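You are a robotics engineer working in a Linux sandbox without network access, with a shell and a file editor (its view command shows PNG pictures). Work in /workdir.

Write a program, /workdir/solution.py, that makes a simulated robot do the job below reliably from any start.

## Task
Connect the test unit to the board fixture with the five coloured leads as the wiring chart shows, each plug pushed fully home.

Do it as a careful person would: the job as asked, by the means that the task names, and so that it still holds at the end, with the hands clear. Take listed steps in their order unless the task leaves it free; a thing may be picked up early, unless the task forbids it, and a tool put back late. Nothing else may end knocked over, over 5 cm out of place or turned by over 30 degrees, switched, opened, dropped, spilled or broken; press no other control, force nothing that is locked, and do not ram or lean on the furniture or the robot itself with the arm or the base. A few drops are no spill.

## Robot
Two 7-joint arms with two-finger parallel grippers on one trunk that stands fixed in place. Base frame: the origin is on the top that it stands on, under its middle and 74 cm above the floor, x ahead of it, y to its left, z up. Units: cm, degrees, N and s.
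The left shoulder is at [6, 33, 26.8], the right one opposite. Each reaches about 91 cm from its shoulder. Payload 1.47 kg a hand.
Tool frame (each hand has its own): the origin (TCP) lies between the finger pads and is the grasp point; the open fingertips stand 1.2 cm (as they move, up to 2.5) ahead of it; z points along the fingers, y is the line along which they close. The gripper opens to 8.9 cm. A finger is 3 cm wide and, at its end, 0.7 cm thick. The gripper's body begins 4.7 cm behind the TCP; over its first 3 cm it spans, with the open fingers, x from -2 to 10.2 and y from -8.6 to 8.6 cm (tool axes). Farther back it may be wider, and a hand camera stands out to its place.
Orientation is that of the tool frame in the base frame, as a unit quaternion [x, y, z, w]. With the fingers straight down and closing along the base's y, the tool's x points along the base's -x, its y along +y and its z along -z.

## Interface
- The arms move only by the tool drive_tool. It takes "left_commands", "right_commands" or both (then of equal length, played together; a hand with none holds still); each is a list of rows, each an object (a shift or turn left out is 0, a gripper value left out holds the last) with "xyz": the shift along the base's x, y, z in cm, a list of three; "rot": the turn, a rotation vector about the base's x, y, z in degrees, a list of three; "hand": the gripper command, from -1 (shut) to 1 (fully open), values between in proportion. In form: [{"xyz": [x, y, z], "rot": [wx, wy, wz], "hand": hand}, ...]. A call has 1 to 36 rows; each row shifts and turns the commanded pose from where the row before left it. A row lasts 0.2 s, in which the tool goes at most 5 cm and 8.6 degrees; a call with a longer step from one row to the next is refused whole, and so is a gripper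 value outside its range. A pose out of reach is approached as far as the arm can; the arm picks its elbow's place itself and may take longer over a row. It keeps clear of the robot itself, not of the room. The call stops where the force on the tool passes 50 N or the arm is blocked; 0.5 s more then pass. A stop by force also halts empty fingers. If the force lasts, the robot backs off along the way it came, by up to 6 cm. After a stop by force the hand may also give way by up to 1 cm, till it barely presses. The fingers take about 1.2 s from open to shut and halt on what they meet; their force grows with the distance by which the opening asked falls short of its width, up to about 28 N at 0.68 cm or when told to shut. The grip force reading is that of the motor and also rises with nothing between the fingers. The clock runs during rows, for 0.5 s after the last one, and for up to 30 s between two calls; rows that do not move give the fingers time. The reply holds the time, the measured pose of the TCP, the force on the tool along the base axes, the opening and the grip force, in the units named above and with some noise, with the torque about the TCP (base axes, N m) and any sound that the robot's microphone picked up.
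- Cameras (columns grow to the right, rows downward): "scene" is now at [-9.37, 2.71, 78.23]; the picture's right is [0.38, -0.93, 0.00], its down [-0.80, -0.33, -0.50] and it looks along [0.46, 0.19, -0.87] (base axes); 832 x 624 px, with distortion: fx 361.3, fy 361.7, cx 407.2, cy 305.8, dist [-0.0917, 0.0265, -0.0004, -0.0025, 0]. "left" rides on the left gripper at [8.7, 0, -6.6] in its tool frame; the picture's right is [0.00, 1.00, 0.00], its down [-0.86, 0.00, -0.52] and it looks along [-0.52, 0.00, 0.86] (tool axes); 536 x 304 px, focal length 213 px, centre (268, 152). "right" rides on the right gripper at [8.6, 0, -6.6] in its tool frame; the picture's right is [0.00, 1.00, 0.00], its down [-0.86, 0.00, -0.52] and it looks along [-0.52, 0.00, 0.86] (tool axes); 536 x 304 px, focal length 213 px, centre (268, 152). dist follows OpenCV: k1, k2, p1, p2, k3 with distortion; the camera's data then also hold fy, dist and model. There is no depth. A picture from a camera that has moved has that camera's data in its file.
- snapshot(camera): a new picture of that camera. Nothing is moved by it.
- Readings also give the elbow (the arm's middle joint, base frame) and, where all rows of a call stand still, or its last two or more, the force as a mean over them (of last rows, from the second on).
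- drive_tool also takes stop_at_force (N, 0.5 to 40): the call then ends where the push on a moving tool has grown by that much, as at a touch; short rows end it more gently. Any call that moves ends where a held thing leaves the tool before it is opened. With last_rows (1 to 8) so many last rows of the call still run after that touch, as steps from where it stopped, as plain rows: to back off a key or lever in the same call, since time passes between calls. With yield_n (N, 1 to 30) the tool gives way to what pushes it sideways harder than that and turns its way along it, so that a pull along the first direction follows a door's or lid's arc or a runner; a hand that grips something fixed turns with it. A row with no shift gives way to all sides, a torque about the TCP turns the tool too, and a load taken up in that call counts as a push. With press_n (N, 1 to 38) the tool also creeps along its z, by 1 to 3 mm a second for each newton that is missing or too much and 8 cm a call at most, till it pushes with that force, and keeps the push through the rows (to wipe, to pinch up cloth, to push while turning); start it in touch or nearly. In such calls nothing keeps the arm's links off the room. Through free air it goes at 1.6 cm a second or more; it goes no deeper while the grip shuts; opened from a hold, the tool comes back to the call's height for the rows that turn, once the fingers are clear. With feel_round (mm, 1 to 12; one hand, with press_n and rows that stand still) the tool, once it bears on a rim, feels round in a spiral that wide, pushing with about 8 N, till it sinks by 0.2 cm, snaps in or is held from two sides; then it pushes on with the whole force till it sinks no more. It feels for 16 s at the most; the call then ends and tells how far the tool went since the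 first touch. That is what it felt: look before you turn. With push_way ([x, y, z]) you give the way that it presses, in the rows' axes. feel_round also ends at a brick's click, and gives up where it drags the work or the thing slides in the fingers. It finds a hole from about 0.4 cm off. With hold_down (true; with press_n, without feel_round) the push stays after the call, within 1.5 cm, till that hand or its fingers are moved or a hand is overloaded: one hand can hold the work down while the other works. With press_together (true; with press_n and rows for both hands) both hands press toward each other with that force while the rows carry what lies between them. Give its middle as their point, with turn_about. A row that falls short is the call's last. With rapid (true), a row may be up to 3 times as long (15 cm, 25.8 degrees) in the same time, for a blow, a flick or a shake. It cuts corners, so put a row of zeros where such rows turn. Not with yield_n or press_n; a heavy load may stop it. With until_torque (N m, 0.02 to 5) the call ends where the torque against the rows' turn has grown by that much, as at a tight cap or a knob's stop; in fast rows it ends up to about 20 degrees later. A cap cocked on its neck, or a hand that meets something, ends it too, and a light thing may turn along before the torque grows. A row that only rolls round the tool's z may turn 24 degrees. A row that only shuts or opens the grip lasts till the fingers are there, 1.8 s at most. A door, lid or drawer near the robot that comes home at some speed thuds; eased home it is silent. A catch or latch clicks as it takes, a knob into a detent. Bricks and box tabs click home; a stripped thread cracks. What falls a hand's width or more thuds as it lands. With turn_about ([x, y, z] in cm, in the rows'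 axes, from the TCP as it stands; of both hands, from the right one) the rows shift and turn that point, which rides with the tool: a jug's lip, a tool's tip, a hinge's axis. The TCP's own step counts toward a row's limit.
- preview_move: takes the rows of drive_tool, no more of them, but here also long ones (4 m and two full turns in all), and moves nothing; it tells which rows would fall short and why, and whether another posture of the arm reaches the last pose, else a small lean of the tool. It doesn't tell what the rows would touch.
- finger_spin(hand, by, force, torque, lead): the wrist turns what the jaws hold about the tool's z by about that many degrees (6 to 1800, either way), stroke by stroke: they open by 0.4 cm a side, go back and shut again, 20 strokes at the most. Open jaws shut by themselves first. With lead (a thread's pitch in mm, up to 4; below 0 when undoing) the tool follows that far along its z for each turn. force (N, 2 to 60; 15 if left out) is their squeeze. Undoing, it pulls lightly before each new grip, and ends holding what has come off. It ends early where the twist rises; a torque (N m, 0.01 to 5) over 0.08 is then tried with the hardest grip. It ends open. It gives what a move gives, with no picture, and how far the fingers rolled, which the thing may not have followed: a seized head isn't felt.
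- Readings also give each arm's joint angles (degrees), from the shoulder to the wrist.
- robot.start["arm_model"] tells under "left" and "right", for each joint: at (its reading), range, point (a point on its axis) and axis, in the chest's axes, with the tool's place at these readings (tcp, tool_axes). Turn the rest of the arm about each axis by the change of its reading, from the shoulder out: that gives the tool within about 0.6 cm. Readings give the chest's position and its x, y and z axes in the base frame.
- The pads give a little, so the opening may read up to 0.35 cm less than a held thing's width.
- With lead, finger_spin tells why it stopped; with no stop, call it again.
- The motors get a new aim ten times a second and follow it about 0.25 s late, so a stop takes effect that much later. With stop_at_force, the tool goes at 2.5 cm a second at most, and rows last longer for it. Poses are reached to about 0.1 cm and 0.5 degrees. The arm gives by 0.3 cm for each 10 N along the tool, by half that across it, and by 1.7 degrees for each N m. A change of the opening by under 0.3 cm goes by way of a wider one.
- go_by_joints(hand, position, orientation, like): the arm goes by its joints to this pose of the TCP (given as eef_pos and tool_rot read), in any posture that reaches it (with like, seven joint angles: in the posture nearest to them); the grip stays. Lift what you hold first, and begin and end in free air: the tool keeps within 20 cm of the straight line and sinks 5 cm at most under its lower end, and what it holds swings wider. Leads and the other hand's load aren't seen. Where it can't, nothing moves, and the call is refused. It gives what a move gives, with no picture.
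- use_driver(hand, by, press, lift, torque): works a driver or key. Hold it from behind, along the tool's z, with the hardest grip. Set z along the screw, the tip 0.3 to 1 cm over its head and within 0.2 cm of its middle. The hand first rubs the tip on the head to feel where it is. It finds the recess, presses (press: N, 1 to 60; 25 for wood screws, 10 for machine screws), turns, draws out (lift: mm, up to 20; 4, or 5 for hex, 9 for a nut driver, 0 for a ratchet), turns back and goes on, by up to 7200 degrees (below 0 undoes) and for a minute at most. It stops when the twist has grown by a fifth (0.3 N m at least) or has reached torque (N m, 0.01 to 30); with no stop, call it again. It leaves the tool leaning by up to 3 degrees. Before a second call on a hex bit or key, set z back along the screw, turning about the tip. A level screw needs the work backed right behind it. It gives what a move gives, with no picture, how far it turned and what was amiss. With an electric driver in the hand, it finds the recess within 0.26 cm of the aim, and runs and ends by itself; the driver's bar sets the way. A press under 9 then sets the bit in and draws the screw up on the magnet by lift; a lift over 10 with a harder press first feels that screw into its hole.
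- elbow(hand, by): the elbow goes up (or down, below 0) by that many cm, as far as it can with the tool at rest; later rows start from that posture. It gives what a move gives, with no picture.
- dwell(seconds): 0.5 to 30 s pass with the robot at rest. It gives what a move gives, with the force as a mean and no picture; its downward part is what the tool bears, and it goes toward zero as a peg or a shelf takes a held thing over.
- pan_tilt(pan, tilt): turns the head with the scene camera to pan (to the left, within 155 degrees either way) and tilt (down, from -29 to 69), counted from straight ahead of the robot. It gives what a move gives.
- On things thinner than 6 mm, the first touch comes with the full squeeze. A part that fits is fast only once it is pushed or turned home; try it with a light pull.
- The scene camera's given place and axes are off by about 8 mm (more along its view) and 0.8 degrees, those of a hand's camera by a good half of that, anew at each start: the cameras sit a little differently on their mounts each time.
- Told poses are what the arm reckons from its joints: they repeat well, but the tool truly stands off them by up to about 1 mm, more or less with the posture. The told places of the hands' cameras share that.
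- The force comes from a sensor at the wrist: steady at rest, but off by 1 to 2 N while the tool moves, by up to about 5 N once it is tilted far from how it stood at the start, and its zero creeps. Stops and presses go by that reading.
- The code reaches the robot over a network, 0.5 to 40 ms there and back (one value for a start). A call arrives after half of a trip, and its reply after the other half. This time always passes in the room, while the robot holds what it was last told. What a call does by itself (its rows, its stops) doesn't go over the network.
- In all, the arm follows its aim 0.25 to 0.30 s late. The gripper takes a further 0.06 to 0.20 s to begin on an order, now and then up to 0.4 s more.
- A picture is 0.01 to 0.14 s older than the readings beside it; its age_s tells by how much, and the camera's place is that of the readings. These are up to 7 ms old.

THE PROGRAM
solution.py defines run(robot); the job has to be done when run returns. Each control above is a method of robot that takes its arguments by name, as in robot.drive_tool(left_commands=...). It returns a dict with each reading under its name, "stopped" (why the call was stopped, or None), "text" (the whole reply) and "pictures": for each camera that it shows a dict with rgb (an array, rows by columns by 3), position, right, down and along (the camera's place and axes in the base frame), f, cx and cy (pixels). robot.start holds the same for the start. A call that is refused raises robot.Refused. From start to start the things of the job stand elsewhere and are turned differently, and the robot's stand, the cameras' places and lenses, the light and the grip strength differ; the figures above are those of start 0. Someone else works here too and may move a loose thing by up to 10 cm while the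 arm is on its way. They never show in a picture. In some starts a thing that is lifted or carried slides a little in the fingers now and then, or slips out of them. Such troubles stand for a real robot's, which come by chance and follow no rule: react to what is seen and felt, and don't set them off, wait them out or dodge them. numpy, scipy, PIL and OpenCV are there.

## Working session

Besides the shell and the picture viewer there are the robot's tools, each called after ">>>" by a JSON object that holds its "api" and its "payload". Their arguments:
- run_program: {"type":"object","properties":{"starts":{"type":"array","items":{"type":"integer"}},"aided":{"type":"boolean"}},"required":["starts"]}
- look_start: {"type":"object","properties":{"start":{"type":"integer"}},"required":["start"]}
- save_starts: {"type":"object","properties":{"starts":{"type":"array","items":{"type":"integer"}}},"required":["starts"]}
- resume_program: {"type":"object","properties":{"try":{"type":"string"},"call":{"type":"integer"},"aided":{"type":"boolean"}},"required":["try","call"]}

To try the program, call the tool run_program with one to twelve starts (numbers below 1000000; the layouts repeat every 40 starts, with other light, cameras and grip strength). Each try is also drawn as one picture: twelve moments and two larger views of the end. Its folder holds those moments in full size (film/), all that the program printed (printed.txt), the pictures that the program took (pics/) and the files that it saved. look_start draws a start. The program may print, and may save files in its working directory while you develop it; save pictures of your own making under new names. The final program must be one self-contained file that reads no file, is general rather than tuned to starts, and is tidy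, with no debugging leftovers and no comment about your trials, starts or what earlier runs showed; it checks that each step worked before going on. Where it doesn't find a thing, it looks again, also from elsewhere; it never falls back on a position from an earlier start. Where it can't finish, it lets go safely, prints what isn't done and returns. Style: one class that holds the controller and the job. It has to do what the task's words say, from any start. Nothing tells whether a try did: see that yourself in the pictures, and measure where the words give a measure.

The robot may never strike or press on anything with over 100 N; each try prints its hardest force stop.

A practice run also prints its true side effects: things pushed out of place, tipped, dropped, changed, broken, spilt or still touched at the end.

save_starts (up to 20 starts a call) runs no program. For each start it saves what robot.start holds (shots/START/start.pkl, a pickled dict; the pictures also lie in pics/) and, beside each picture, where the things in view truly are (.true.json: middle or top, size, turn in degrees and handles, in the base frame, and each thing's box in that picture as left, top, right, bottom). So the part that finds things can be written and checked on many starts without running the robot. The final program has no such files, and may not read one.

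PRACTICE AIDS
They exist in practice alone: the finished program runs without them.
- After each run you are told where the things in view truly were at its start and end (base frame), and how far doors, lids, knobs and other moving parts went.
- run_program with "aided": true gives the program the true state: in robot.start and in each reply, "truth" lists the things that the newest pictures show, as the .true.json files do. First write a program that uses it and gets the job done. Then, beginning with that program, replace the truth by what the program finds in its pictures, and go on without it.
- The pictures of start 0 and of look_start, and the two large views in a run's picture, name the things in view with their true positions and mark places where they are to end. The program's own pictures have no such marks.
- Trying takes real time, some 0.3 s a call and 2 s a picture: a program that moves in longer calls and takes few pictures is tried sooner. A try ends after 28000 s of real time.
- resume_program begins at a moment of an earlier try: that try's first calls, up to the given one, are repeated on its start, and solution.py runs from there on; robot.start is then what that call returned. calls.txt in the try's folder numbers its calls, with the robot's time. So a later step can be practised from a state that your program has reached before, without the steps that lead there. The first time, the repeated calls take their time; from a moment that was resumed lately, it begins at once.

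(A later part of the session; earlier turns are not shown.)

>>> {"api": "run_program", "payload": {"starts": [40,59,66,55,56,62,43,44,47,51,52,54]}}

```text
start 40: the program ran to its end; ended at 666 s after 340 calls; force stops 0; side effects: none; picture: runs/017_start40/film.png
truly, at the start (base frame, cm): yellow test lead middle [55.5, 23.8, 0.4]; yellow plug middle [41.7, 4.3, 0.7], turned 128.0 degrees; yellow plug middle [68.1, 44.3, 0.7], turned 60.0 degrees; red test lead middle [45.9, 12.0, 0.3]; red plug middle [30.0, -6.1, 0.7], turned 46.0 degrees; red plug middle [62.2, 29.8, 0.7], turned 31.0 degrees; green test lead middle [28.2, 21.0, 0.3]; green plug middle [9.6, 5.5, 0.7], turned 41.0 degrees; green plug middle [47.1, 36.0, 0.7], turned 33.0 degrees; black test lead middle [40.4, 33.0, 0.4]; black plug middle [25.4, 14.3, 0.7], turned 61.0 degrees; black plug middle [57.3, 50.2, 0.7], turned 39.0 degrees; blue test lead middle [37.9, 11.0, 0.3]; blue plug middle [23.1, -8.2, 0.7], turned 25.0 degrees; blue plug middle [52.7, 30.2, 0.7], turned 55.0 degrees; wiring chart middle [50.5, 78.4, 13.3], turned 29.0 degrees
truly, at the end (base frame, cm): yellow test lead middle [42.5, 18.8, 1.8]; yellow plug middle [26.4, 19.6, 4.0], turned -145.0 degrees; yellow plug middle [41.4, 34.6, 4.0], turned -29.0 degrees; red test lead middle [37.8, 15.0, 2.1]; red plug middle [21.0, 14.2, 4.0], turned 8.0 degrees; red plug middle [38.7, 31.9, 4.0], turned 30.0 degrees; green test lead middle [46.5, 23.6, 1.5]; green plug middle [31.8, 24.9, 4.0], turned -139.0 degrees; green plug middle [46.8, 39.9, 4.0], turned -129.0 degrees; black test lead middle [41.3, 19.4, 2.0]; black plug middle [23.7, 16.9, 4.0], turned -138.0 degrees; black plug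 middle [44.1, 37.2, 4.0], turned 105.0 degrees; blue test lead middle [45.7, 24.1, 2.5]; blue plug middle [29.1, 22.3, 4.0], turned -131.0 degrees; blue plug middle [49.4, 42.6, 4.0], turned -179.0 degrees

start 59: the program ran to its end; ended at 562 s after 303 calls; force stops 0; side effects: none; picture: runs/017_start59/film.png
truly, at the start (base frame, cm): yellow test lead middle [47.9, 13.0, 0.3]; yellow plug middle [33.1, -6.1, 0.7], turned 95.0 degrees; yellow plug middle [62.8, 32.1, 0.7], turned 36.0 degrees; red test lead middle [30.4, 5.1, 0.5]; red plug middle [13.6, -11.7, 0.7], turned 81.0 degrees; red plug middle [41.6, 26.1, 0.9], turned -12.0 degrees; green test lead middle [35.1, 27.5, 0.3]; green plug middle [20.4, 8.4, 0.7], turned 20.0 degrees; green plug middle [49.7, 46.8, 0.7], turned 17.0 degrees; black test lead middle [25.7, 7.5, 0.3]; black plug middle [8.3, -9.3, 0.7], turned 21.0 degrees; black plug middle [43.2, 24.1, 0.7], turned -117.0 degrees; blue test lead middle [30.5, 18.8, 0.3]; blue plug middle [14.6, 0.6, 0.7], turned 36.0 degrees; blue plug middle [46.4, 36.9, 0.7], turned 78.0 degrees; wiring chart middle [37.4, 72.7, 13.3], turned 33.0 degrees
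truly, at the end (base frame, cm): yellow test lead middle [34.9, 11.2, 2.1]; yellow plug middle [19.3, 12.5, 4.0], turned -124.0 degrees; yellow plug middle [34.3, 27.5, 4.0], turned 70.0 degrees; red test lead middle [30.4, 7.4, 2.0]; red plug middle [13.9, 7.1, 4.0], turned -139.0 degrees; red plug middle [31.6, 24.8, 4.0], turned 45.0 degrees; green test lead middle [40.9, 17.2, 1.8]; green plug middle [24.7, 17.8, 4.0], turned -158.0 degrees; green plug middle [39.7, 32.9, 4.0], turned 145.0 degrees; black test lead middle [34.4, 12.5, 1.8]; black plug middle [16.6, 9.8, 4.0], turned -73.0 degrees; black plug middle [37.0, 30.2, 4.0], turned 98.0 degrees; blue test lead middle [39.6, 17.7, 1.9]; blue plug middle [22.0, 15.2, 4.0], turned -128.0 degrees; blue plug middle [42.4, 35.5, 4.0], turned -135.0 degrees

start 66: the program ran to its end; ended at 561 s after 289 calls; force stops 0; side effects: none; picture: runs/017_start66/film.png
truly, at the start (base frame, cm): yellow test lead middle [52.2, 18.2, 0.3]; yellow plug middle [34.6, 1.5, 0.7], turned 99.0 degrees; yellow plug middle [69.7, 34.8, 0.7], turned 18.0 degrees; red test lead middle [41.2, 10.0, 0.3]; red plug middle [23.9, -6.9, 0.7], turned -97.0 degrees; red plug middle [58.9, 26.6, 0.7], turned -91.0 degrees; green test lead middle [49.9, 23.3, 0.3]; green plug middle [31.5, 7.7, 0.7], turned 28.0 degrees; green plug middle [68.4, 39.0, 0.7], turned 39.0 degrees; black test lead middle [28.2, 20.9, 0.3]; black plug middle [10.0, 4.9, 0.7], turned -22.0 degrees; black plug middle [46.2, 37.1, 0.7], turned 168.0 degrees; blue test lead middle [40.0, 27.8, 0.3]; blue plug middle [21.1, 12.7, 0.7], turned 11.0 degrees; blue plug middle [58.8, 43.1, 0.7], turned 42.0 degrees; wiring chart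 middle [49.3, 78.1, 13.3], turned 38.0 degrees
truly, at the end (base frame, cm): yellow test lead middle [42.0, 18.3, 1.9]; yellow plug middle [26.4, 19.6, 4.0], turned -139.0 degrees; yellow plug middle [41.4, 34.6, 4.0], turned 88.0 degrees; red test lead middle [37.8, 15.0, 1.9]; red plug middle [21.0, 14.2, 4.0], turned -105.0 degrees; red plug middle [38.7, 31.9, 4.0], turned 40.0 degrees; green test lead middle [47.8, 24.2, 1.9]; green plug middle [31.8, 24.9, 4.0], turned -131.0 degrees; green plug middle [46.8, 39.9, 4.0], turned 107.0 degrees; black test lead middle [41.4, 19.8, 1.8]; black plug middle [23.7, 16.9, 4.0], turned -89.0 degrees; black plug middle [44.1, 37.2, 4.0], turned -152.0 degrees; blue test lead middle [47.2, 25.6, 2.1]; blue plug middle [29.1, 22.3, 4.0], turned 45.0 degrees; blue plug middle [49.5, 42.6, 4.0], turned 45.0 degrees

start 55: the program ran to its end; ended at 562 s after 305 calls; force stops 0; side effects: none; picture: runs/017_start55/film.png
truly, at the start (base frame, cm): yellow test lead middle [44.1, 6.2, 0.3]; yellow plug middle [25.5, -9.3, 0.7], turned 83.0 degrees; yellow plug middle [62.6, 21.7, 0.7], turned 23.0 degrees; red test lead middle [35.3, 6.7, 0.3]; red plug middle [16.3, -8.3, 0.7], turned 33.0 degrees; red plug middle [54.3, 21.7, 0.7], turned -2.0 degrees; green test lead middle [42.0, 24.3, 0.3]; green plug middle [21.9, 11.0, 0.7], turned -109.0 degrees; green plug middle [61.7, 38.3, 0.7], turned 23.0 degrees; black test lead middle [26.8, 11.6, 0.3]; black plug middle [8.4, -4.0, 0.7], turned -7.0 degrees; black plug middle [44.2, 28.4, 0.7], turned 50.0 degrees; blue test lead middle [34.4, 21.5, 0.5]; blue plug middle [16.8, 4.9, 0.9], turned -42.0 degrees; blue plug middle [52.4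, 37.3, 0.7], turned 104.0 degrees; wiring chart middle [40.6, 72.0, 13.3], turned 21.0 degrees
truly, at the end (base frame, cm): yellow test lead middle [35.0, 11.3, 1.9]; yellow plug middle [19.3, 12.5, 4.0], turned -133.0 degrees; yellow plug middle [34.3, 27.5, 4.0], turned 81.0 degrees; red test lead middle [30.7, 7.9, 1.9]; red plug middle [13.9, 7.1, 4.0], turned 34.0 degrees; red plug middle [31.6, 24.8, 4.0], turned 54.0 degrees; green test lead middle [40.9, 17.3, 1.7]; green plug middle [24.7, 17.9, 4.0], turned -141.0 degrees; green plug middle [39.7, 32.9, 4.0], turned 109.0 degrees; black test lead middle [34.6, 12.6, 2.0]; black plug middle [16.6, 9.8, 4.0], turned -67.0 degrees; black plug middle [37.0, 30.2, 4.0], turned 15.0 degrees; blue test lead middle [39.7, 17.8, 1.9]; blue plug middle [22.0, 15.2, 4.0], turned -136.0 degrees; blue plug middle [42.4, 35.5, 4.0], turned 129.0 degrees

start 56: the program ran to its end; ended at 545 s after 287 calls; force stops 0; side effects: none; picture: runs/017_start56/film.png
truly, at the start (base frame, cm): yellow test lead middle [55.4, 18.7, 0.3]; yellow plug middle [37.9, 3.1, 0.7], turned 77.0 degrees; yellow plug middle [71.0, 37.0, 0.7], turned 83.0 degrees; red test lead middle [46.7, 15.6, 0.4]; red plug middle [30.4, -2.1, 0.7], turned 168.0 degrees; red plug middle [64.4, 31.8, 0.7], turned 26.0 degrees; green test lead middle [43.0, 12.3, 0.3]; green plug middle [23.6, -2.2, 0.7], turned 179.0 degrees; green plug middle [63.6, 24.9, 0.7], turned 25.0 degrees; black test lead middle [32.2, 17.1, 0.3]; black plug middle [13.5, 1.7, 0.7], turned 21.0 degrees; black plug middle [50.8, 32.5, 0.7], turned 45.0 degrees; blue test lead middle [28.9, 21.4, 0.3]; blue plug middle [10.3, 5.9, 0.7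], turned 12.0 degrees; blue plug middle [47.4, 37.0, 0.7], turned 43.0 degrees; wiring chart middle [48.7, 78.1, 13.3], turned 38.0 degrees
truly, at the end (base frame, cm): yellow test lead middle [40.3, 17.6, 2.0]; yellow plug middle [26.4, 19.6, 4.0], turned 100.0 degrees; yellow plug middle [41.4, 34.5, 4.0], turned 108.0 degrees; red test lead middle [38.0, 15.4, 2.2]; red plug middle [21.0, 14.2, 4.0], turned 38.0 degrees; red plug middle [38.7, 31.9, 4.0], turned 134.0 degrees; green test lead middle [45.1, 23.4, 2.0]; green plug middle [31.8, 24.9, 4.0], turned -132.0 degrees; green plug middle [46.8, 39.9, 4.0], turned -17.0 degrees; black test lead middle [41.4, 19.5, 1.9]; black plug middle [23.7, 16.9, 4.0], turned -118.0 degrees; black plug middle [44.1, 37.2, 4.0], turned -109.0 degrees; blue test lead middle [46.2, 24.4, 1.9]; blue plug middle [29.1, 22.3, 4.0], turned -139.0 degrees; blue plug middle [49.6, 42.5, 4.0], turned -51.0 degrees

start 62: the program ran to its end; ended at 452 s after 246 calls; force stops 0; side effects: none; picture: runs/017_start62/film.png
truly, at the start (base frame, cm): yellow test lead middle [28.6, 10.7, 0.4]; yellow plug middle [15.6, -9.7, 0.7], turned -72.0 degrees; yellow plug middle [41.5, 31.1, 0.7], turned 157.0 degrees; red test lead middle [41.5, 4.5, 0.3]; red plug middle [23.4, -11.6, 0.7], turned 37.0 degrees; red plug middle [59.7, 20.5, 0.7], turned 2.0 degrees; green test lead middle [42.7, 16.4, 0.3]; green plug middle [24.2, 0.7, 0.7], turned 30.0 degrees; green plug middle [61.1, 32.0, 0.7], turned 41.0 degrees; black test lead middle [33.1, 13.0, 0.3]; black plug middle [15.6, -3.4, 0.7], turned -73.0 degrees; black plug middle [50.2, 29.9, 0.7], turned 33.0 degrees; blue test lead middle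 [32.0, 17.4, 0.4]; blue plug middle [15.0, 0.2, 0.7], turned -50.0 degrees; blue plug middle [48.6, 34.9, 0.7], turned 117.0 degrees; wiring chart middle [42.4, 66.7, 13.3], turned 32.0 degrees
truly, at the end (base frame, cm): yellow test lead middle [33.3, 10.4, 1.8]; yellow plug middle [19.3, 12.5, 4.0], turned 34.0 degrees; yellow plug middle [34.3, 27.5, 4.0], turned -130.0 degrees; red test lead middle [30.9, 8.0, 2.2]; red plug middle [13.9, 7.1, 4.0], turned 42.0 degrees; red plug middle [31.6, 24.8, 4.0], turned -137.0 degrees; green test lead middle [41.1, 17.5, 1.9]; green plug middle [24.7, 17.9, 4.0], turned -144.0 degrees; green plug middle [39.8, 32.8, 4.0], turned 171.0 degrees; black test lead middle [34.7, 12.9, 1.9]; black plug middle [16.6, 9.8, 4.0], turned -38.0 degrees; black plug middle [37.0, 30.2, 4.0], turned 4.0 degrees; blue test lead middle [39.4, 17.6, 1.9]; blue plug middle [22.0, 15.2, 4.0], turned -136.0 degrees; blue plug middle [42.4, 35.5, 4.0], turned 31.0 degrees

start 43: the program ran to its end; ended at 359 s after 199 calls; force stops 0; side effects: none; picture: runs/017_start43/film.png
truly, at the start (base frame, cm): yellow test lead middle [42.6, 2.2, 0.3]; yellow plug middle [26.2, -15.6, 0.7], turned 93.0 degrees; yellow plug middle [58.9, 20.1, 0.7], turned 26.0 degrees; red test lead middle [32.8, -0.5, 0.3]; red plug middle [19.7, -20.5, 0.7], turned 139.0 degrees; red plug middle [47.5, 18.5, 0.7], turned 43.0 degrees; green test lead middle [41.2, 9.9, 0.4]; green plug middle [26.3, -9.0, 0.7], turned 51.0 degrees; green plug middle [56.0, 28.8, 0.7], turned 94.0 degrees; black test lead middle [23.8, 7.3, 0.3]; black plug middle [6.6, -9.7, 0.7], turned 26.0 degrees; black plug middle [41.0, 24.4, 0.7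], turned 50.0 degrees; blue test lead middle [29.2, 14.7, 0.3]; blue plug middle [11.7, -2.1, 0.7], turned 16.0 degrees; blue plug middle [46.6, 31.5, 0.7], turned 47.0 degrees; wiring chart middle [44.0, 70.7, 13.3], turned 35.0 degrees
truly, at the end (base frame, cm): yellow test lead middle [36.4, 5.6, 1.4]; yellow plug middle [26.4, -15.4, 0.7], turned 152.0 degrees; yellow plug middle [34.3, 27.5, 4.0], turned 88.0 degrees; red test lead middle [35.7, 4.6, 1.1]; red plug middle [23.9, -14.5, 0.7], turned 127.0 degrees; red plug middle [31.7, 24.7, 4.0], turned 37.0 degrees; green test lead middle [40.9, 17.2, 1.9]; green plug middle [24.7, 17.9, 4.0], turned -99.0 degrees; green plug middle [39.7, 32.8, 4.0], turned 57.0 degrees; black test lead middle [34.5, 12.6, 1.8]; black plug middle [16.6, 9.8, 4.0], turned -19.0 degrees; black plug middle [37.0, 30.2, 4.0], turned 172.0 degrees; blue test lead middle [39.5, 17.6, 1.9]; blue plug middle [22.0, 15.2, 4.0], turned -119.0 degrees; blue plug middle [42.4, 35.5, 4.0], turned 27.0 degrees

start 44: the program ran to its end; ended at 447 s after 242 calls; force stops 0; side effects: none; picture: runs/017_start44/film.png
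truly, at the start (base frame, cm): yellow test lead middle [49.4, 16.6, 0.4]; yellow plug middle [30.9, 1.4, 0.7], turned 37.0 degrees; yellow plug middle [65.8, 34.4, 0.7], turned -51.0 degrees; red test lead middle [46.0, 7.8, 0.3]; red plug middle [27.1, -7.2, 0.7], turned 76.0 degrees; red plug middle [63.8, 24.3, 0.7], turned -92.0 degrees; green test lead middle [43.5, 11.2, 0.3]; green plug middle [32.2, -9.9, 0.7], turned 59.0 degrees; green plug middle [56.5, 31.4, 0.7], turned 49.0 degrees; black test lead middle [30.3, 9.3, 0.3]; black plug middle [15.0, -9.5, 0.7], turned -7.0 degrees; black plug middle [45.6, 28.0, 0.7], turned -56.0 degrees; blue test lead middle [37.2, 20.1, 0.3]; blue plug middle [20.5, 2.7, 0.7], turned 18.0 degrees; blue plug middle [54.1, 37.4, 0.7], turned 66.0 degrees; wiring chart middle [50.2, 71.1, 13.3], turned 31.0 degrees
truly, at the end (base frame, cm): yellow test lead middle [38.6, 14.9, 1.8]; yellow plug middle [22.9, 16.0, 4.0], turned -135.0 degrees; yellow plug middle [37.9, 31.0, 4.0], turned 59.0 degrees; red test lead middle [34.5, 11.5, 2.2]; red plug middle [17.5, 10.7, 4.0], turned -104.0 degrees; red plug middle [35.2, 28.3, 4.0], turned 65.0 degrees; green test lead middle [44.3, 20.7, 1.9]; green plug middle [28.2, 21.4, 4.0], turned -120.0 degrees; green plug middle [43.2, 36.4, 4.0], turned 22.0 degrees; black test lead middle [38.0, 16.1, 1.9]; black plug middle [20.2, 13.4, 4.0], turned -80.0 degrees; black plug middle [40.6, 33.6, 4.0], turned 14.0 degrees; blue test lead middle [43.0, 21.2, 1.8]; blue plug middle [25.5, 18.7, 4.0], turned -129.0 degrees; blue plug middle [45.9, 39.1, 4.0], turned 108.0 degrees

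start 47: the program ran to its end; ended at 539 s after 297 calls; force stops 0; side effects: none; picture: runs/017_start47/film.png
truly, at the start (base frame, cm): yellow test lead middle [50.3, 17.1, 0.3]; yellow plug middle [33.2, -0.1, 0.7], turned 88.0 degrees; yellow plug middle [67.4, 34.2, 0.7], turned 29.0 degrees; red test lead middle [39.3, 0.7, 0.3]; red plug middle [22.2, -16.4, 0.7], turned 40.0 degrees; red plug middle [56.4, 17.9, 0.7], turned 5.0 degrees; green test lead middle [33.6, 16.7, 0.4]; green plug middle [22.4, -4.6, 0.7], turned 113.0 degrees; green plug middle [46.0, 37.4, 0.7], turned 24.0 degrees; black test lead middle [31.0, 10.5, 0.3]; black plug middle [13.4, -5.6, 0.7], turned 21.0 degrees; black plug middle [48.3, 27.2, 0.7], turned 42.0 degrees; blue test lead middle [36.7, 20.8, 0.3]; blue plug middle [18.7, 5.0, 0.7], turned 8.0 degrees; blue plug middle [54.5, 37.1, 0.7], turned 39.0 degrees; wiring chart middle [41.6, 69.7, 13.3], turned 27.0 degrees
truly, at the end (base frame, cm): yellow test lead middle [35.1, 11.4, 1.9]; yellow plug middle [19.3, 12.5, 4.0], turned -158.0 degrees; yellow plug middle [34.3, 27.5, 4.0], turned 76.0 degrees; red test lead middle [30.8, 7.9, 2.1]; red plug middle [13.9, 7.1, 4.0], turned -68.0 degrees; red plug middle [31.6, 24.8, 4.0], turned 40.0 degrees; green test lead middle [40.9, 17.3, 1.8]; green plug middle [24.7, 17.9, 4.0], turned -113.0 degrees; green plug middle [39.7, 32.8, 4.0], turned 29.0 degrees; black test lead middle [34.3, 12.4, 2.0]; black plug middle [16.6, 9.8, 4.0], turned 179.0 degrees; black plug middle [37.0, 30.2, 4.0], turned 11.0 degrees; blue test lead middle [39.7, 17.9, 1.8]; blue plug middle [22.0, 15.2, 4.0], turned -23.0 degrees; blue plug middle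 [42.4, 35.6, 4.0], turned 93.0 degrees

start 51: the program ran to its end; ended at 441 s after 245 calls; force stops 0; side effects: none; picture: runs/017_start51/film.png
truly, at the start (base frame, cm): yellow test lead middle [48.3, 7.8, 0.3]; yellow plug middle [31.5, -9.6, 0.7], turned 89.0 degrees; yellow plug middle [65.1, 25.2, 0.7], turned 29.0 degrees; red test lead middle [38.9, 6.8, 0.3]; red plug middle [19.9, -7.4, 0.7], turned 22.0 degrees; red plug middle [56.4, 23.4, 0.7], turned 18.0 degrees; green test lead middle [40.7, 15.4, 0.3]; green plug middle [25.6, -3.5, 0.7], turned -44.0 degrees; green plug middle [56.4, 33.8, 0.7], turned 48.0 degrees; black test lead middle [29.7, 4.5, 0.3]; black plug middle [16.7, -15.8, 0.7], turned 59.0 degrees; black plug middle [42.9, 24.8, 0.7], turned 58.0 degrees; blue test lead middle [33.9, 22.7, 0.3]; blue plug middle [19.1, 3.6, 0.7], turned 25.0 degrees; blue plug middle [48.7, 41.9, 0.7], turned 55.0 degrees; wiring chart middle [32.0, 62.8, 13.3], turned 18.0 degrees
truly, at the end (base frame, cm): yellow test lead middle [34.9, 11.2, 2.1]; yellow plug middle [19.3, 12.5, 4.0], turned -127.0 degrees; yellow plug middle [34.3, 27.5, 4.0], turned 82.0 degrees; red test lead middle [30.8, 8.1, 1.9]; red plug middle [14.0, 7.1, 4.0], turned 30.0 degrees; red plug middle [31.6, 24.8, 4.0], turned 160.0 degrees; green test lead middle [40.9, 17.3, 1.9]; green plug middle [24.7, 17.9, 4.0], turned -134.0 degrees; green plug middle [39.7, 32.9, 4.0], turned 98.0 degrees; black test lead middle [34.2, 12.1, 2.0]; black plug middle [16.6, 9.8, 4.0], turned 33.0 degrees; black plug middle [37.0, 30.2, 4.0], turned 40.0 degrees; blue test lead middle [39.7, 17.8, 1.8]; blue plug middle [22.0, 15.2, 4.0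], turned -142.0 degrees; blue plug middle [42.4, 35.5, 4.0], turned 57.0 degrees

start 52: the program ran to its end; ended at 471 s after 248 calls; force stops 0; side effects: none; picture: runs/017_start52/film.png
truly, at the start (base frame, cm): yellow test lead middle [50.2, 16.7, 0.3]; yellow plug middle [37.2, -3.7, 0.7], turned 118.0 degrees; yellow plug middle [63.1, 37.2, 0.7], turned 94.0 degrees; red test lead middle [32.2, 5.4, 0.3]; red plug middle [14.5, -11.1, 0.7], turned 25.0 degrees; red plug middle [48.6, 23.2, 0.7], turned -20.0 degrees; green test lead middle [41.1, 9.5, 0.4]; green plug middle [25.9, -9.4, 0.7], turned 135.0 degrees; green plug middle [57.4, 27.3, 0.9], turned -37.0 degrees; black test lead middle [30.9, 11.9, 0.3]; black plug middle [14.3, -5.6, 0.7], turned 32.0 degrees; black plug middle [47.4, 29.6, 0.7], turned 51.0 degrees; blue test lead middle [35.1, 18.4, 0.3]; blue plug middle [18.5, 0.8, 0.7], turned 17.0 degrees; blue plug middle [51.6, 36.1, 0.7], turned 48.0 degrees; wiring chart middle [40.4, 72.3, 13.3], turned 36.0 degrees
truly, at the end (base frame, cm): yellow test lead middle [35.0, 11.3, 2.0]; yellow plug middle [19.3, 12.5, 4.0], turned 55.0 degrees; yellow plug middle [34.3, 27.5, 4.0], turned 135.0 degrees; red test lead middle [30.5, 7.7, 1.8]; red plug middle [13.9, 7.1, 4.0], turned 41.0 degrees; red plug middle [31.6, 24.8, 4.0], turned 39.0 degrees; green test lead middle [40.8, 17.2, 1.9]; green plug middle [24.7, 17.9, 4.0], turned -104.0 degrees; green plug middle [39.7, 32.9, 4.0], turned -119.0 degrees; black test lead middle [34.5, 12.5, 1.9]; black plug middle [16.7, 9.8, 4.0], turned -167.0 degrees; black plug middle [37.1, 30.1, 4.0], turned 31.0 degrees; blue test lead middle [39.6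, 17.7, 1.8]; blue plug middle [22.0, 15.2, 4.0], turned -147.0 degrees; blue plug middle [42.4, 35.5, 4.0], turned 131.0 degrees

start 54: the program ran to its end; ended at 492 s after 270 calls; force stops 0; side effects: none; picture: runs/017_start54/film.png
truly, at the start (base frame, cm): yellow test lead middle [49.9, 11.7, 0.3]; yellow plug middle [31.8, -4.2, 0.7], turned 84.0 degrees; yellow plug middle [68.1, 27.7, 0.7], turned 25.0 degrees; red test lead middle [36.2, 4.3, 0.3]; red plug middle [18.5, -12.2, 0.7], turned 38.0 degrees; red plug middle [54.1, 20.7, 0.7], turned 3.0 degrees; green test lead middle [44.2, 21.3, 0.3]; green plug middle [27.2, 4.1, 0.7], turned 28.0 degrees; green plug middle [59.7, 39.7, 0.7], turned 50.0 degrees; black test lead middle [29.9, 9.8, 0.3]; black plug middle [12.5, -7.0, 0.7], turned -37.0 degrees; black plug middle [47.0, 27.0, 0.7], turned -162.0 degrees; blue test lead middle [35.7, 19.7, 0.3]; blue plug middle [19.1, 2.1, 0.7], turned 19.0 degrees; blue plug middle [52.3, 37.3, 0.7], turned 46.0 degrees; wiring chart middle [31.5, 65.4, 13.3], turned 24.0 degrees
truly, at the end (base frame, cm): yellow test lead middle [34.1, 10.7, 2.1]; yellow plug middle [19.3, 12.5, 4.0], turned -172.0 degrees; yellow plug middle [34.3, 27.5, 4.0], turned 70.0 degrees; red test lead middle [31.5, 8.7, 2.2]; red plug middle [13.9, 7.1, 4.0], turned 1.0 degrees; red plug middle [31.6, 24.8, 4.0], turned 36.0 degrees; green test lead middle [41.0, 17.4, 1.9]; green plug middle [24.7, 17.9, 4.0], turned -144.0 degrees; green plug middle [39.7, 32.8, 4.0], turned 81.0 degrees; black test lead middle [34.5, 12.6, 1.9]; black plug middle [16.6, 9.8, 4.0], turned 159.0 degrees; black plug middle [37.0, 30.2, 4.0], turned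 -93.0 degrees; blue test lead middle [39.5, 17.6, 1.8]; blue plug middle [22.0, 15.2, 4.0], turned -147.0 degrees; blue plug middle [42.4, 35.5, 4.0], turned 71.0 degrees
```

```bash
cd /workdir/dev && python3 sl.py 17; grep "^STOCK" ../runs/017_start43/log.txt | tail -6; tail -4 ../runs/017_start43/log.txt | cut -c1-200; python3 mp.py 17:43:0,6,7,-1
```

```text
== 40 
91 PULL black 1 [22.5 0.8] left [4.6 6.6] [-0.2 17.6]
209 H black1 [16.2 8.4] L (180, 0, -8)
231 H blue1 [13.5 12.3] L  cu0.84/0.45
246 PULL black 1 [16. 8.] right [-8.6 11.4] [-15.7 18.5]
323 H black1 [16.5 7.9] L  cu0.8/0.37 NO[-0.01 1.1 0.36] put down at [16.8 20. 3.2]
584 PULL blue 1 [15.1 13.6] right [-7.9 20.9] [-9.7 15.1]
617 H blue1 [14.2 15.6] L  NO[-0.1 0.39 0.28] rocked True 1.8
END 10 666.1
(9 plain)
== 43 
318 H yellow1 [20.6 24.] L  snap Not connected: the red lead to the test unit, the yellow lead to the test unit
END 8 355.4
(7 plain)
== 44 
317 H green0 [-21. 25.] R  cu0.76/0.0 snap
END 10 446.8
(9 plain)
== 47 
88 H green1 [23.5 2.8] L (180, 0, -18)
110 PULL green 1 [23.5 2.8] right [-9.7 13.6] [-16.4 18.9]
449 H red0 [-32.1 23.6] R (0, 14, 0)
463 H red0 [-32.2 23.7] L  put down at [-24.3 18.8 3.]
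END 10 539.5
(10 plain)
== 51 
86 H black1 [12.6 9.3] L  NO[-0.01 0.07 0.11] rocked True -3.3
236 H red1 [18.6 19.8] L  NO[-0.05 0.04 0.13] rocked True -3.2
END 10 440.7
(8 plain)
== 52 
252 H green1 [24.7 17.6] L  NO[-0.05 0.34 -0.08] rocked True 3.4
END 10 470.7
(9 plain)
== 54 
90 H black1 [17. 10.7] L  NO[-0.01 0.03 0.13] rocked True -2.3
404 H red0 [-33. 17.9] R (0, 14, 0)
416 H red0 [-32.8 18.] L  put down at [-24.2 18.8 2.9]
END 10 491.8
(9 plain)
== 55 
50 PULL green 0 [-11.5 4.3] left [17.3 10.8] [23.8 18.3]
86 H blue1 [28.1 7.1] L  caught 0.37 1.31
109 H blue1 [28.1 7.] L  caught 0.37 1.31
133 H black1 [15.9 7.4] L  NO[0.01 0.08 0.18] rocked True -1.8
491 PULL blue 1 [29.5 6.8] left [24.4 7.7] [23. 14.]
END 10 562.3
(9 plain)
== 56 
94 PULL blue 0 [-19.5 3.9] right [-9.9 7.4] [-4.5 15.7]
135 H black1 [18. 9.9] L  put down at [10.5 14.1 3.] put down here [12.5 9.5 3.]
212 H blue0 [-14.4 12.2] R  NO[0.06 -0.02 0.26] rocked True -2.0
328 H green1 [17.1 23.3] L  NO[-0.08 0.1 0.31] rocked True -0.2
END 10 545.3
(8 plain)
== 59 
50 PULL green 0 [-14.3 5.] left [27.1 -0.6] [27.9 5.3]
85 PULL green 0 [-12.2 4.6] left [17.4 8.6] [21.2 18.2]
123 PULL red 1 [12.6 7.6] left [-0.2 13.5] [-3.5 18.3]
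157 H green0 [-3.3 5.6] R  NO[-0.06 0.51 0.03] rocked True 4.2
281 H red1 [6.8 9.3] L  NO[0.11 0.33 0.39] rocked True 6.9
END 10 562.0
(8 plain)
== 62 
52 H yellow1 [16.1 3.8] L (0, 0, 18) NO[-0.01 -0.11 0.45] rocked True -4.0
170 H black1 [21.5 10.8] L  NO[0.04 0.24 0.11] rocked True -2.8
END 10 452.0
(8 plain)
== 66 
51 PULL black 1 [13.7 2.9] right [-25.6 0.6] [-25.9 6.6]
94 PULL blue 0 [-20.8 2.4] left [18.1 6.6] [17.1 15.5]
130 PULL blue 0 [-17.2 2.] left [-4.1 6.6] [1.5 15.]
END 10 561.5
(10 plain)
STOCK 5 [('green', 25, 16, 0.85, True), ('green', -22, 21, 0.86, True), ('yellow', 21, 24, 0.9, True), ('yellow', -27, 26, 0.9, True), ('red', -32, 24, 0.89, True)]
STOCK 6 [('green', -23, 21, 0.86, True), ('yellow', 21, 24, 0.89, True), ('yellow', -27, 26, 0.9, True), ('red', -32, 24, 0.9, True)]
STOCK 7 [('yellow', 21, 24, 0.9, True), ('red', -28, 24, 0.92, False), ('yellow', -27, 26, 0.89, False)]
STOCK 8 [('red', -28, 24, 0.92, False), ('yellow', -27, 26, 0.9, False)]
STOCK 8 [('red', -28, 24, 0.91, False), ('yellow', -27, 26, 0.9, False)]
STOCK 8 [('red', -28, 24, 0.91, False), ('yellow', -27, 26, 0.9, False)]
STOCK 8 [('red', -28, 24, 0.91, False), ('yellow', -27, 26, 0.9, False)]
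STOCK 8 [('red', -28, 24, 0.91, False), ('yellow', -27, 26, 0.9, False)]
Not connected: the red lead to the test unit, the yellow lead to the test unit
END 8 355.4
```

View /workdir/view/a.png

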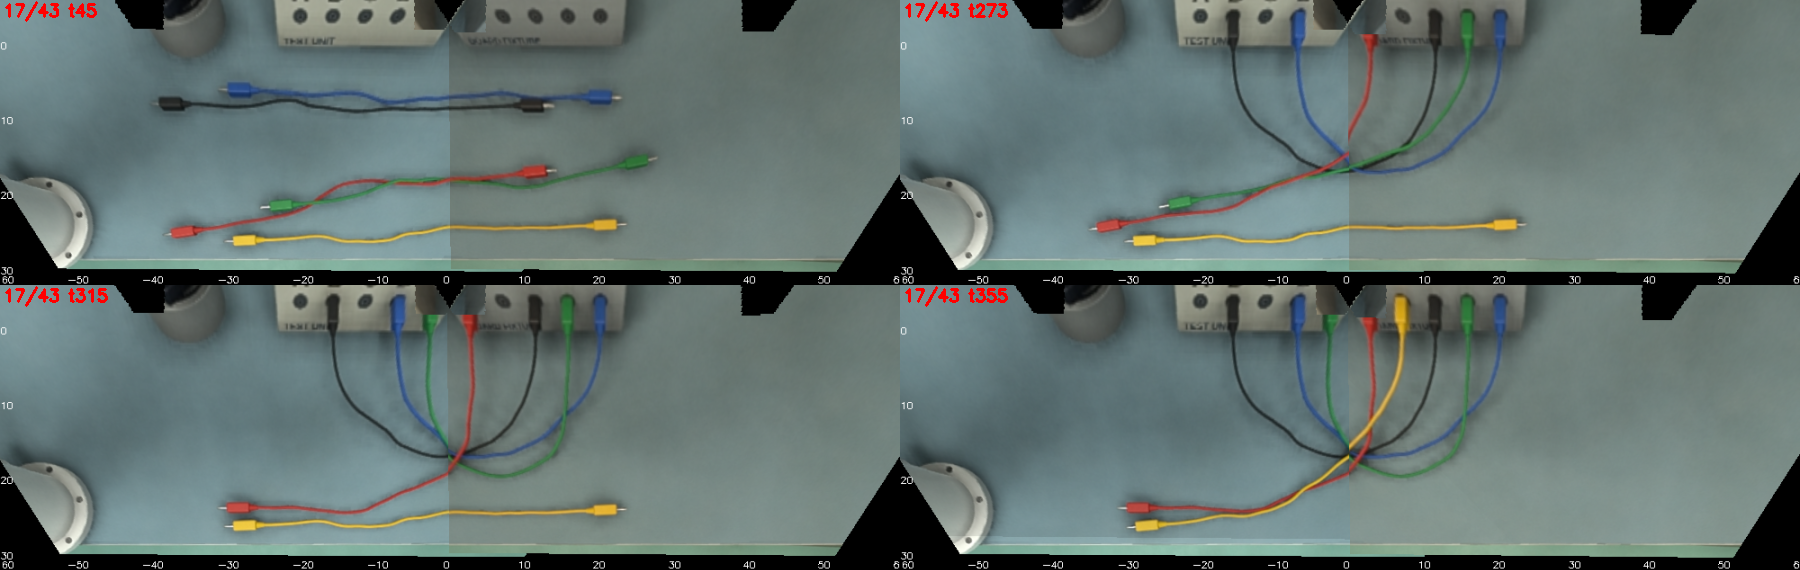

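```bash
cd /workdir/dev && head -30 exp2.py; tail -8 ../runs/017_start43/calls.txt | cut -c1-200
```

```text
import os
def short(s): return ' | '.join(x for x in s['text'].split('\n') if not any(k in x for k in ('eef_pos','tool_rot','joint angles','elbow','chest','head pan','left_','t: ')))[:700]
def closeup(job,hand,plug):
    pose=np.r_[plug['at'][:2],11,plug['heading'],0,0]
    job.move(hand,np.r_[job.aim[hand][:2],18,job.aim[hand][3:]],pose+[0,0,7,0,0,0],pose,opening=2.6,rest=2)
    v=job.study(job.look(hand),19)
    p=fit_lying(v,plug['colour'],plug['at'],[plug['heading']]); print('closeup',p['colour'],job.bench(p['at']).round(2),round(wrap(p['heading']-job.yaw),1),round(p['overlap'],2))
    return p
def run(robot):
    job=LeadJob(robot); _instrument(job)
    print(os.getcwd())
    try:
        job.survey()
        plugs={}
        for h in HANDS:
            v=job.study(job.look(h),33)
            plugs[h]=[p for p in job.find_plugs(v,COLOURS) if (job.bench(p['at'])[0]<0)==(h=='right') and -2<job.bench(p['at'])[1]<28]
            print(h,[(p['colour'],job.bench(p['at'])[:2].round(1).tolist(),round(p['overlap'],2)) for p in plugs[h]])
        S=int(os.getcwd().split('start')[-1])
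        low=[(h,p) for h in HANDS for p in plugs[h] if job.bench(p['at'])[1]<5.5 and abs(job.bench(p['at'])[0])<29]
        if S!=7:
            for k,(h,p) in enumerate(low):
                u,n,_=job.bench(p['at']); mode={0:'a',1:'b',5:'c',8:'b',9:'a',2:'c'}[S]
                job.move(h,job.facing(u,7,14),opening=0 if mode!='c' else 4.6,rest=2)
                v=job.study(job.look(h),22); p=fit_lying(v,p['colour'],p['at'],[p['heading']]); u,n,_=job.bench(p['at']); print('slide',mode,p['colour'],round(u,2),round(n,2),round(p['overlap'],2))
                n0=max(n-.5,1.75) if mode!='c' else max(n,1.75)
                job.move(h,job.facing(u,n0,14),job.facing(u,n0,5.0),rest=2)
                if mode=='c':
                    z=tip_ahead(3.0)+1.0
                    job.move(h,job.facing(u,n0,z),step=.5,rest=2); job.look(h)
192 352.6 s drive_tool
193 355.4 s drive_tool
194 355.4 s snapshot
195 355.4 s snapshot
196 357.0 s snapshot
197 357.1 s snapshot
198 358.8 s snapshot
199 358.9 s snapshot
```

```bash
cd /workdir/dev && sed -n 30,48p exp2.py; grep -l "^slide" ../runs/*/log.txt ../runs/*/printed.txt; for f in $(grep -l "^slide" ../runs/*/log.txt); do echo $f; grep -A8 "^slide" $f | grep -v "^  \[" | cut -c1-330 | head -5; done
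```

```text
                    job.move(h,job.facing(u,n0,z),step=.5,rest=2); job.look(h)
                    job.move(h,job.aim[h],opening=2.4,rest=3); job.look(h)
                    job.move(h,job.facing(u,n0+7,z+.3),step=1,rest=2); job.look(h)
                    job.move(h,job.aim[h],opening=4.6,rest=3)
                else:
                    job.move(h,job.facing(u,n0,2.7),step=0.15,stop_at_force=2.5)
                    z=job.aim[h][2]-{'a':.2,'b':.45}[mode]
                    job.move(h,job.facing(u,n0,z),rest=3); job.look(h)
                    for d in (1,2,3,7): job.move(h,job.facing(u,n0+d,z),step=0.5,rest=0); job.look(h) if d in(2,7) else 0
                job.move(h,job.aim[h]+[0,0,9,0,0,0],rest=2)
                job.move(h,job.home(h),opening=8.9)
                v=job.study(job.look(h),33); print('after',[job.bench(q['at'])[:2].round(1).tolist() for q in job.find_plugs(v,[p['colour']])])
        else:
            h='right'
            p=[p for p in plugs[h] if p['colour']=='yellow'][0]
            p=closeup(job,h,p)
            g=np.r_[(p['at']-0.5*direction(p['heading']))[:2],2.7,p['heading'],0,0]
            job.move(h,g+[0,0,3,0,0,0],g,step=2,rest=2); job.look(h)
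            job.move(h,g,opening=0,rest=2); job.look(h)
../runs/009_start0/log.txt
../runs/009_start1/log.txt
../runs/009_start5/log.txt
../runs/010_start0/log.txt
../runs/010_start1/log.txt
../runs/010_start5/log.txt
../runs/010_start8/log.txt
../runs/009_start0/log.txt
slide black -16.75134696267497 4.200319437311057 0.6269800064804567
right_wrist_force: [-0.1, -0.1, 0.5] | right_torque: [-0.01, -0.01, 0.01] | right_opening: 0.0 | right_finger_force: 22.9 | right joints allow a turn about the tool's z of: [100.0, -330.0] | stopped in row 12 (right hand): the force on the tool changed by as much as was asked; the commanded pose now lies on the row's line, as fa
right_wrist_force: [-0.7, -0.7, 2.2] | right_torque: [-0.04, 0.02, 0.0] | right_opening: 0.0 | right_finger_force: 23.2 | right joints allow a turn about the tool's z of: [110.0, -320.0]
slide green 13.380242351530324 4.219711288130298 0.7160550230686027
right_wrist_force: [0.2, 0.0, -0.1] | right_torque: [-0.02, 0.01, 0.01] | right_opening: 8.89 | right_finger_force: 0.1 | left joints allow a turn about the tool's z of: [130.0, -270.0] | stopped in row 12 (left hand): the force on the tool changed by as much as was asked; the commanded pose now lies on the row's line, as far al
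../runs/009_start1/log.txt
slide green -14.202758432127158 2.275752116877129 0.778901716960251
right_wrist_force: [-0.1, -0.5, 1.0] | right_torque: [0.02, 0.01, -0.01] | right_opening: 0.0 | right_finger_force: 22.7 | right joints allow a turn about the tool's z of: [90.0, -330.0] | stopped in row 12 (right hand): the force on the tool changed by as much as was asked; the commanded pose now lies on the row's line, as far 
right_wrist_force: [-0.7, 1.1, 3.9] | right_torque: [-0.03, 0.01, -0.01] | right_opening: 0.0 | right_finger_force: 23.0 | right joints allow a turn about the tool's z of: [110.0, -320.0]
../runs/009_start5/log.txt
slide blue -21.536483046743456 2.5761779726690963 0.7224439989051356
right_wrist_force: [0.1, -0.7, 0.2] | right_torque: [0.09, 0.03, 0.0] | right_opening: 0.0 | right_finger_force: 22.9 | right joints allow a turn about the tool's z of: [50.0, -340.0] | stopped in row 11 (right hand): the force on the tool changed by as much as was asked; the commanded pose now lies on the row's line, as far alo
right_wrist_force: [-1.1, -1.1, 5.1] | right_torque: [0.01, 0.02, 0.03] | right_opening: 0.0 | right_finger_force: 23.1 | right joints allow a turn about the tool's z of: [60.0, -330.0]
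slide blue 26.149999999999263 3.4500000000000344 0.7782583242224724
right_wrist_force: [-0.2, -0.2, -0.2] | right_torque: [0.04, -0.03, 0.0] | right_opening: 8.88 | right_finger_force: 0.1 | left joints allow a turn about the tool's z of: [130.0, -270.0] | stopped in row 12 (left hand): the force on the tool changed by as much as was asked; the commanded pose now lies on the row's line, as far a
../runs/010_start0/log.txt
slide a black -16.75 4.2 0.66
--
slide a green 13.4 4.2 0.72
../runs/010_start1/log.txt
slide b green -14.35 2.25 0.81
--
slide b black -27.4 0.75 0.57
--
slide b blue 28.7 -0.6 0.59
../runs/010_start5/log.txt
slide c blue -21.55 2.7 0.82
after [[-21.6, 9.6], [25.1, 3.6]]
--
slide c blue 26.0 3.45 0.72
after [[-21.1, 9.3], [26.2, 5.1]]
../runs/010_start8/log.txt
slide b blue 29.0 4.2 0.78
--
slide b black 12.35 1.35 0.68
```

```bash
cd /workdir/dev && for s in 0 1 5 8; do echo == $s; grep "^slide\|^after" ../runs/010_start$s/log.txt; done; grep -A14 "^slide c blue -21" ../runs/010_start5/log.txt | cut -c1-140
```

```text
== 0
slide a black -16.75 4.2 0.66
after [[-16.3, 6.1]]
slide a green 13.4 4.2 0.72
after [[13.2, 6.3]]
== 1
slide b green -14.35 2.25 0.81
after [[-14.2, 4.1]]
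slide b black -27.4 0.75 0.57
after [[19.0, 11.0], [-27.9, 3.6]]
slide b blue 28.7 -0.6 0.59
after [[28.7, -0.5], [-17.3, 8.9]]
== 5
slide c blue -21.55 2.7 0.82
after [[-21.6, 9.6], [25.1, 3.6]]
slide c blue 26.0 3.45 0.72
after [[-21.1, 9.3], [26.2, 5.1]]
slide c black 9.05 1.05 0.61
after [[9.0, 1.5]]
== 8
slide b blue 29.0 4.2 0.78
after [[-18.7, 5.6], [28.5, 9.2]]
slide b black 12.35 1.35 0.68
after [[12.3, 2.3]]
slide c blue -21.55 2.7 0.82
  [39.3] r ->[-21.57   2.73   4.94] h0 e[ 0.01 -0.03 -0.06] F[0.12, 0.32, -0.74] o4.6 q[ 51   5  26 146  -5  30 127]   
  [41.1] r ->[-21.56   2.74   3.39] h0 e[ 0.02 -0.03 -0.07] F[0.33, -0.29, -0.4] o4.55 q[ 52   8  25 146  -8  27 129]   
  [43.1] r ->[-21.5    2.69   3.53] h0 e[0.03 0.04 0.07] F[-0.13, -1.08, 1.84] o3.0 q[ 52   8  25 146  -8  27 129]   
  [45.8] r ->[-21.49   9.72   3.7 ] h0 e[ 0.05  0.03 -0.06] F[0.08, -0.25, -0.74] o3.0 q[ 46   2  23 153  -2  25 115]   
  [47.6] r ->[-21.57   9.79   3.67] h0 e[ 0.05 -0.08 -0.09] F[0.08, -0.24, -0.43] o4.65 q[ 46   2  23 153  -2  25 115]   
  [49.0] r ->[-21.52   9.69  12.74] h0 e[ 0.02  0.03 -0.02] F[-0.44, -0.62, 0.29] o4.65 q[ 50 -14  19 149   6  44 109]   
  [50.6] r ->[-20.95  18.56  23.97] h0 e[ 0.08 -0.01 -0.03] F[0.0, -0.1, -0.5] o8.88 q[ 44 -27   9 140   4  66  96]   
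after [[-21.6, 9.6], [25.1, 3.6]]
  [52.6] l ->[26.02  6.92 14.03] h0 e[-0.04  0.07  0.03] F[0.13, 0.45, -0.22] o4.65 q[  5   2  -9 130   0  48 -48]   
slide c blue 26.0 3.45 0.72
  [54.3] l ->[25.93  3.37  5.01] h0 e[-0.11  0.01  0.01] F[0.57, -0.02, -0.28] o4.65 q[  3  10 -10 139   3  31 -54]   
  [56.1] l ->[26.01  3.42  3.45] h0 e[-0.02  0.03 -0.01] F[0.16, -0.04, 0.24] o4.65 q[  3  12  -9 139   4  29 -55]   
  [58.4] l ->[26.08  3.52  3.77] h0 e[0.11 0.01 0.31] F[-1.14, -0.87, 4.83] o2.4 q[  3  12 -10 139   4  29 -54]   
  [61.0] l ->[25.97 10.45  3.8 ] h0 e[-0.03 -0.02  0.04] F[0.35, 0.04, 0.05] o2.35 q[  7  18  -7 129   4  33 -48]   
```

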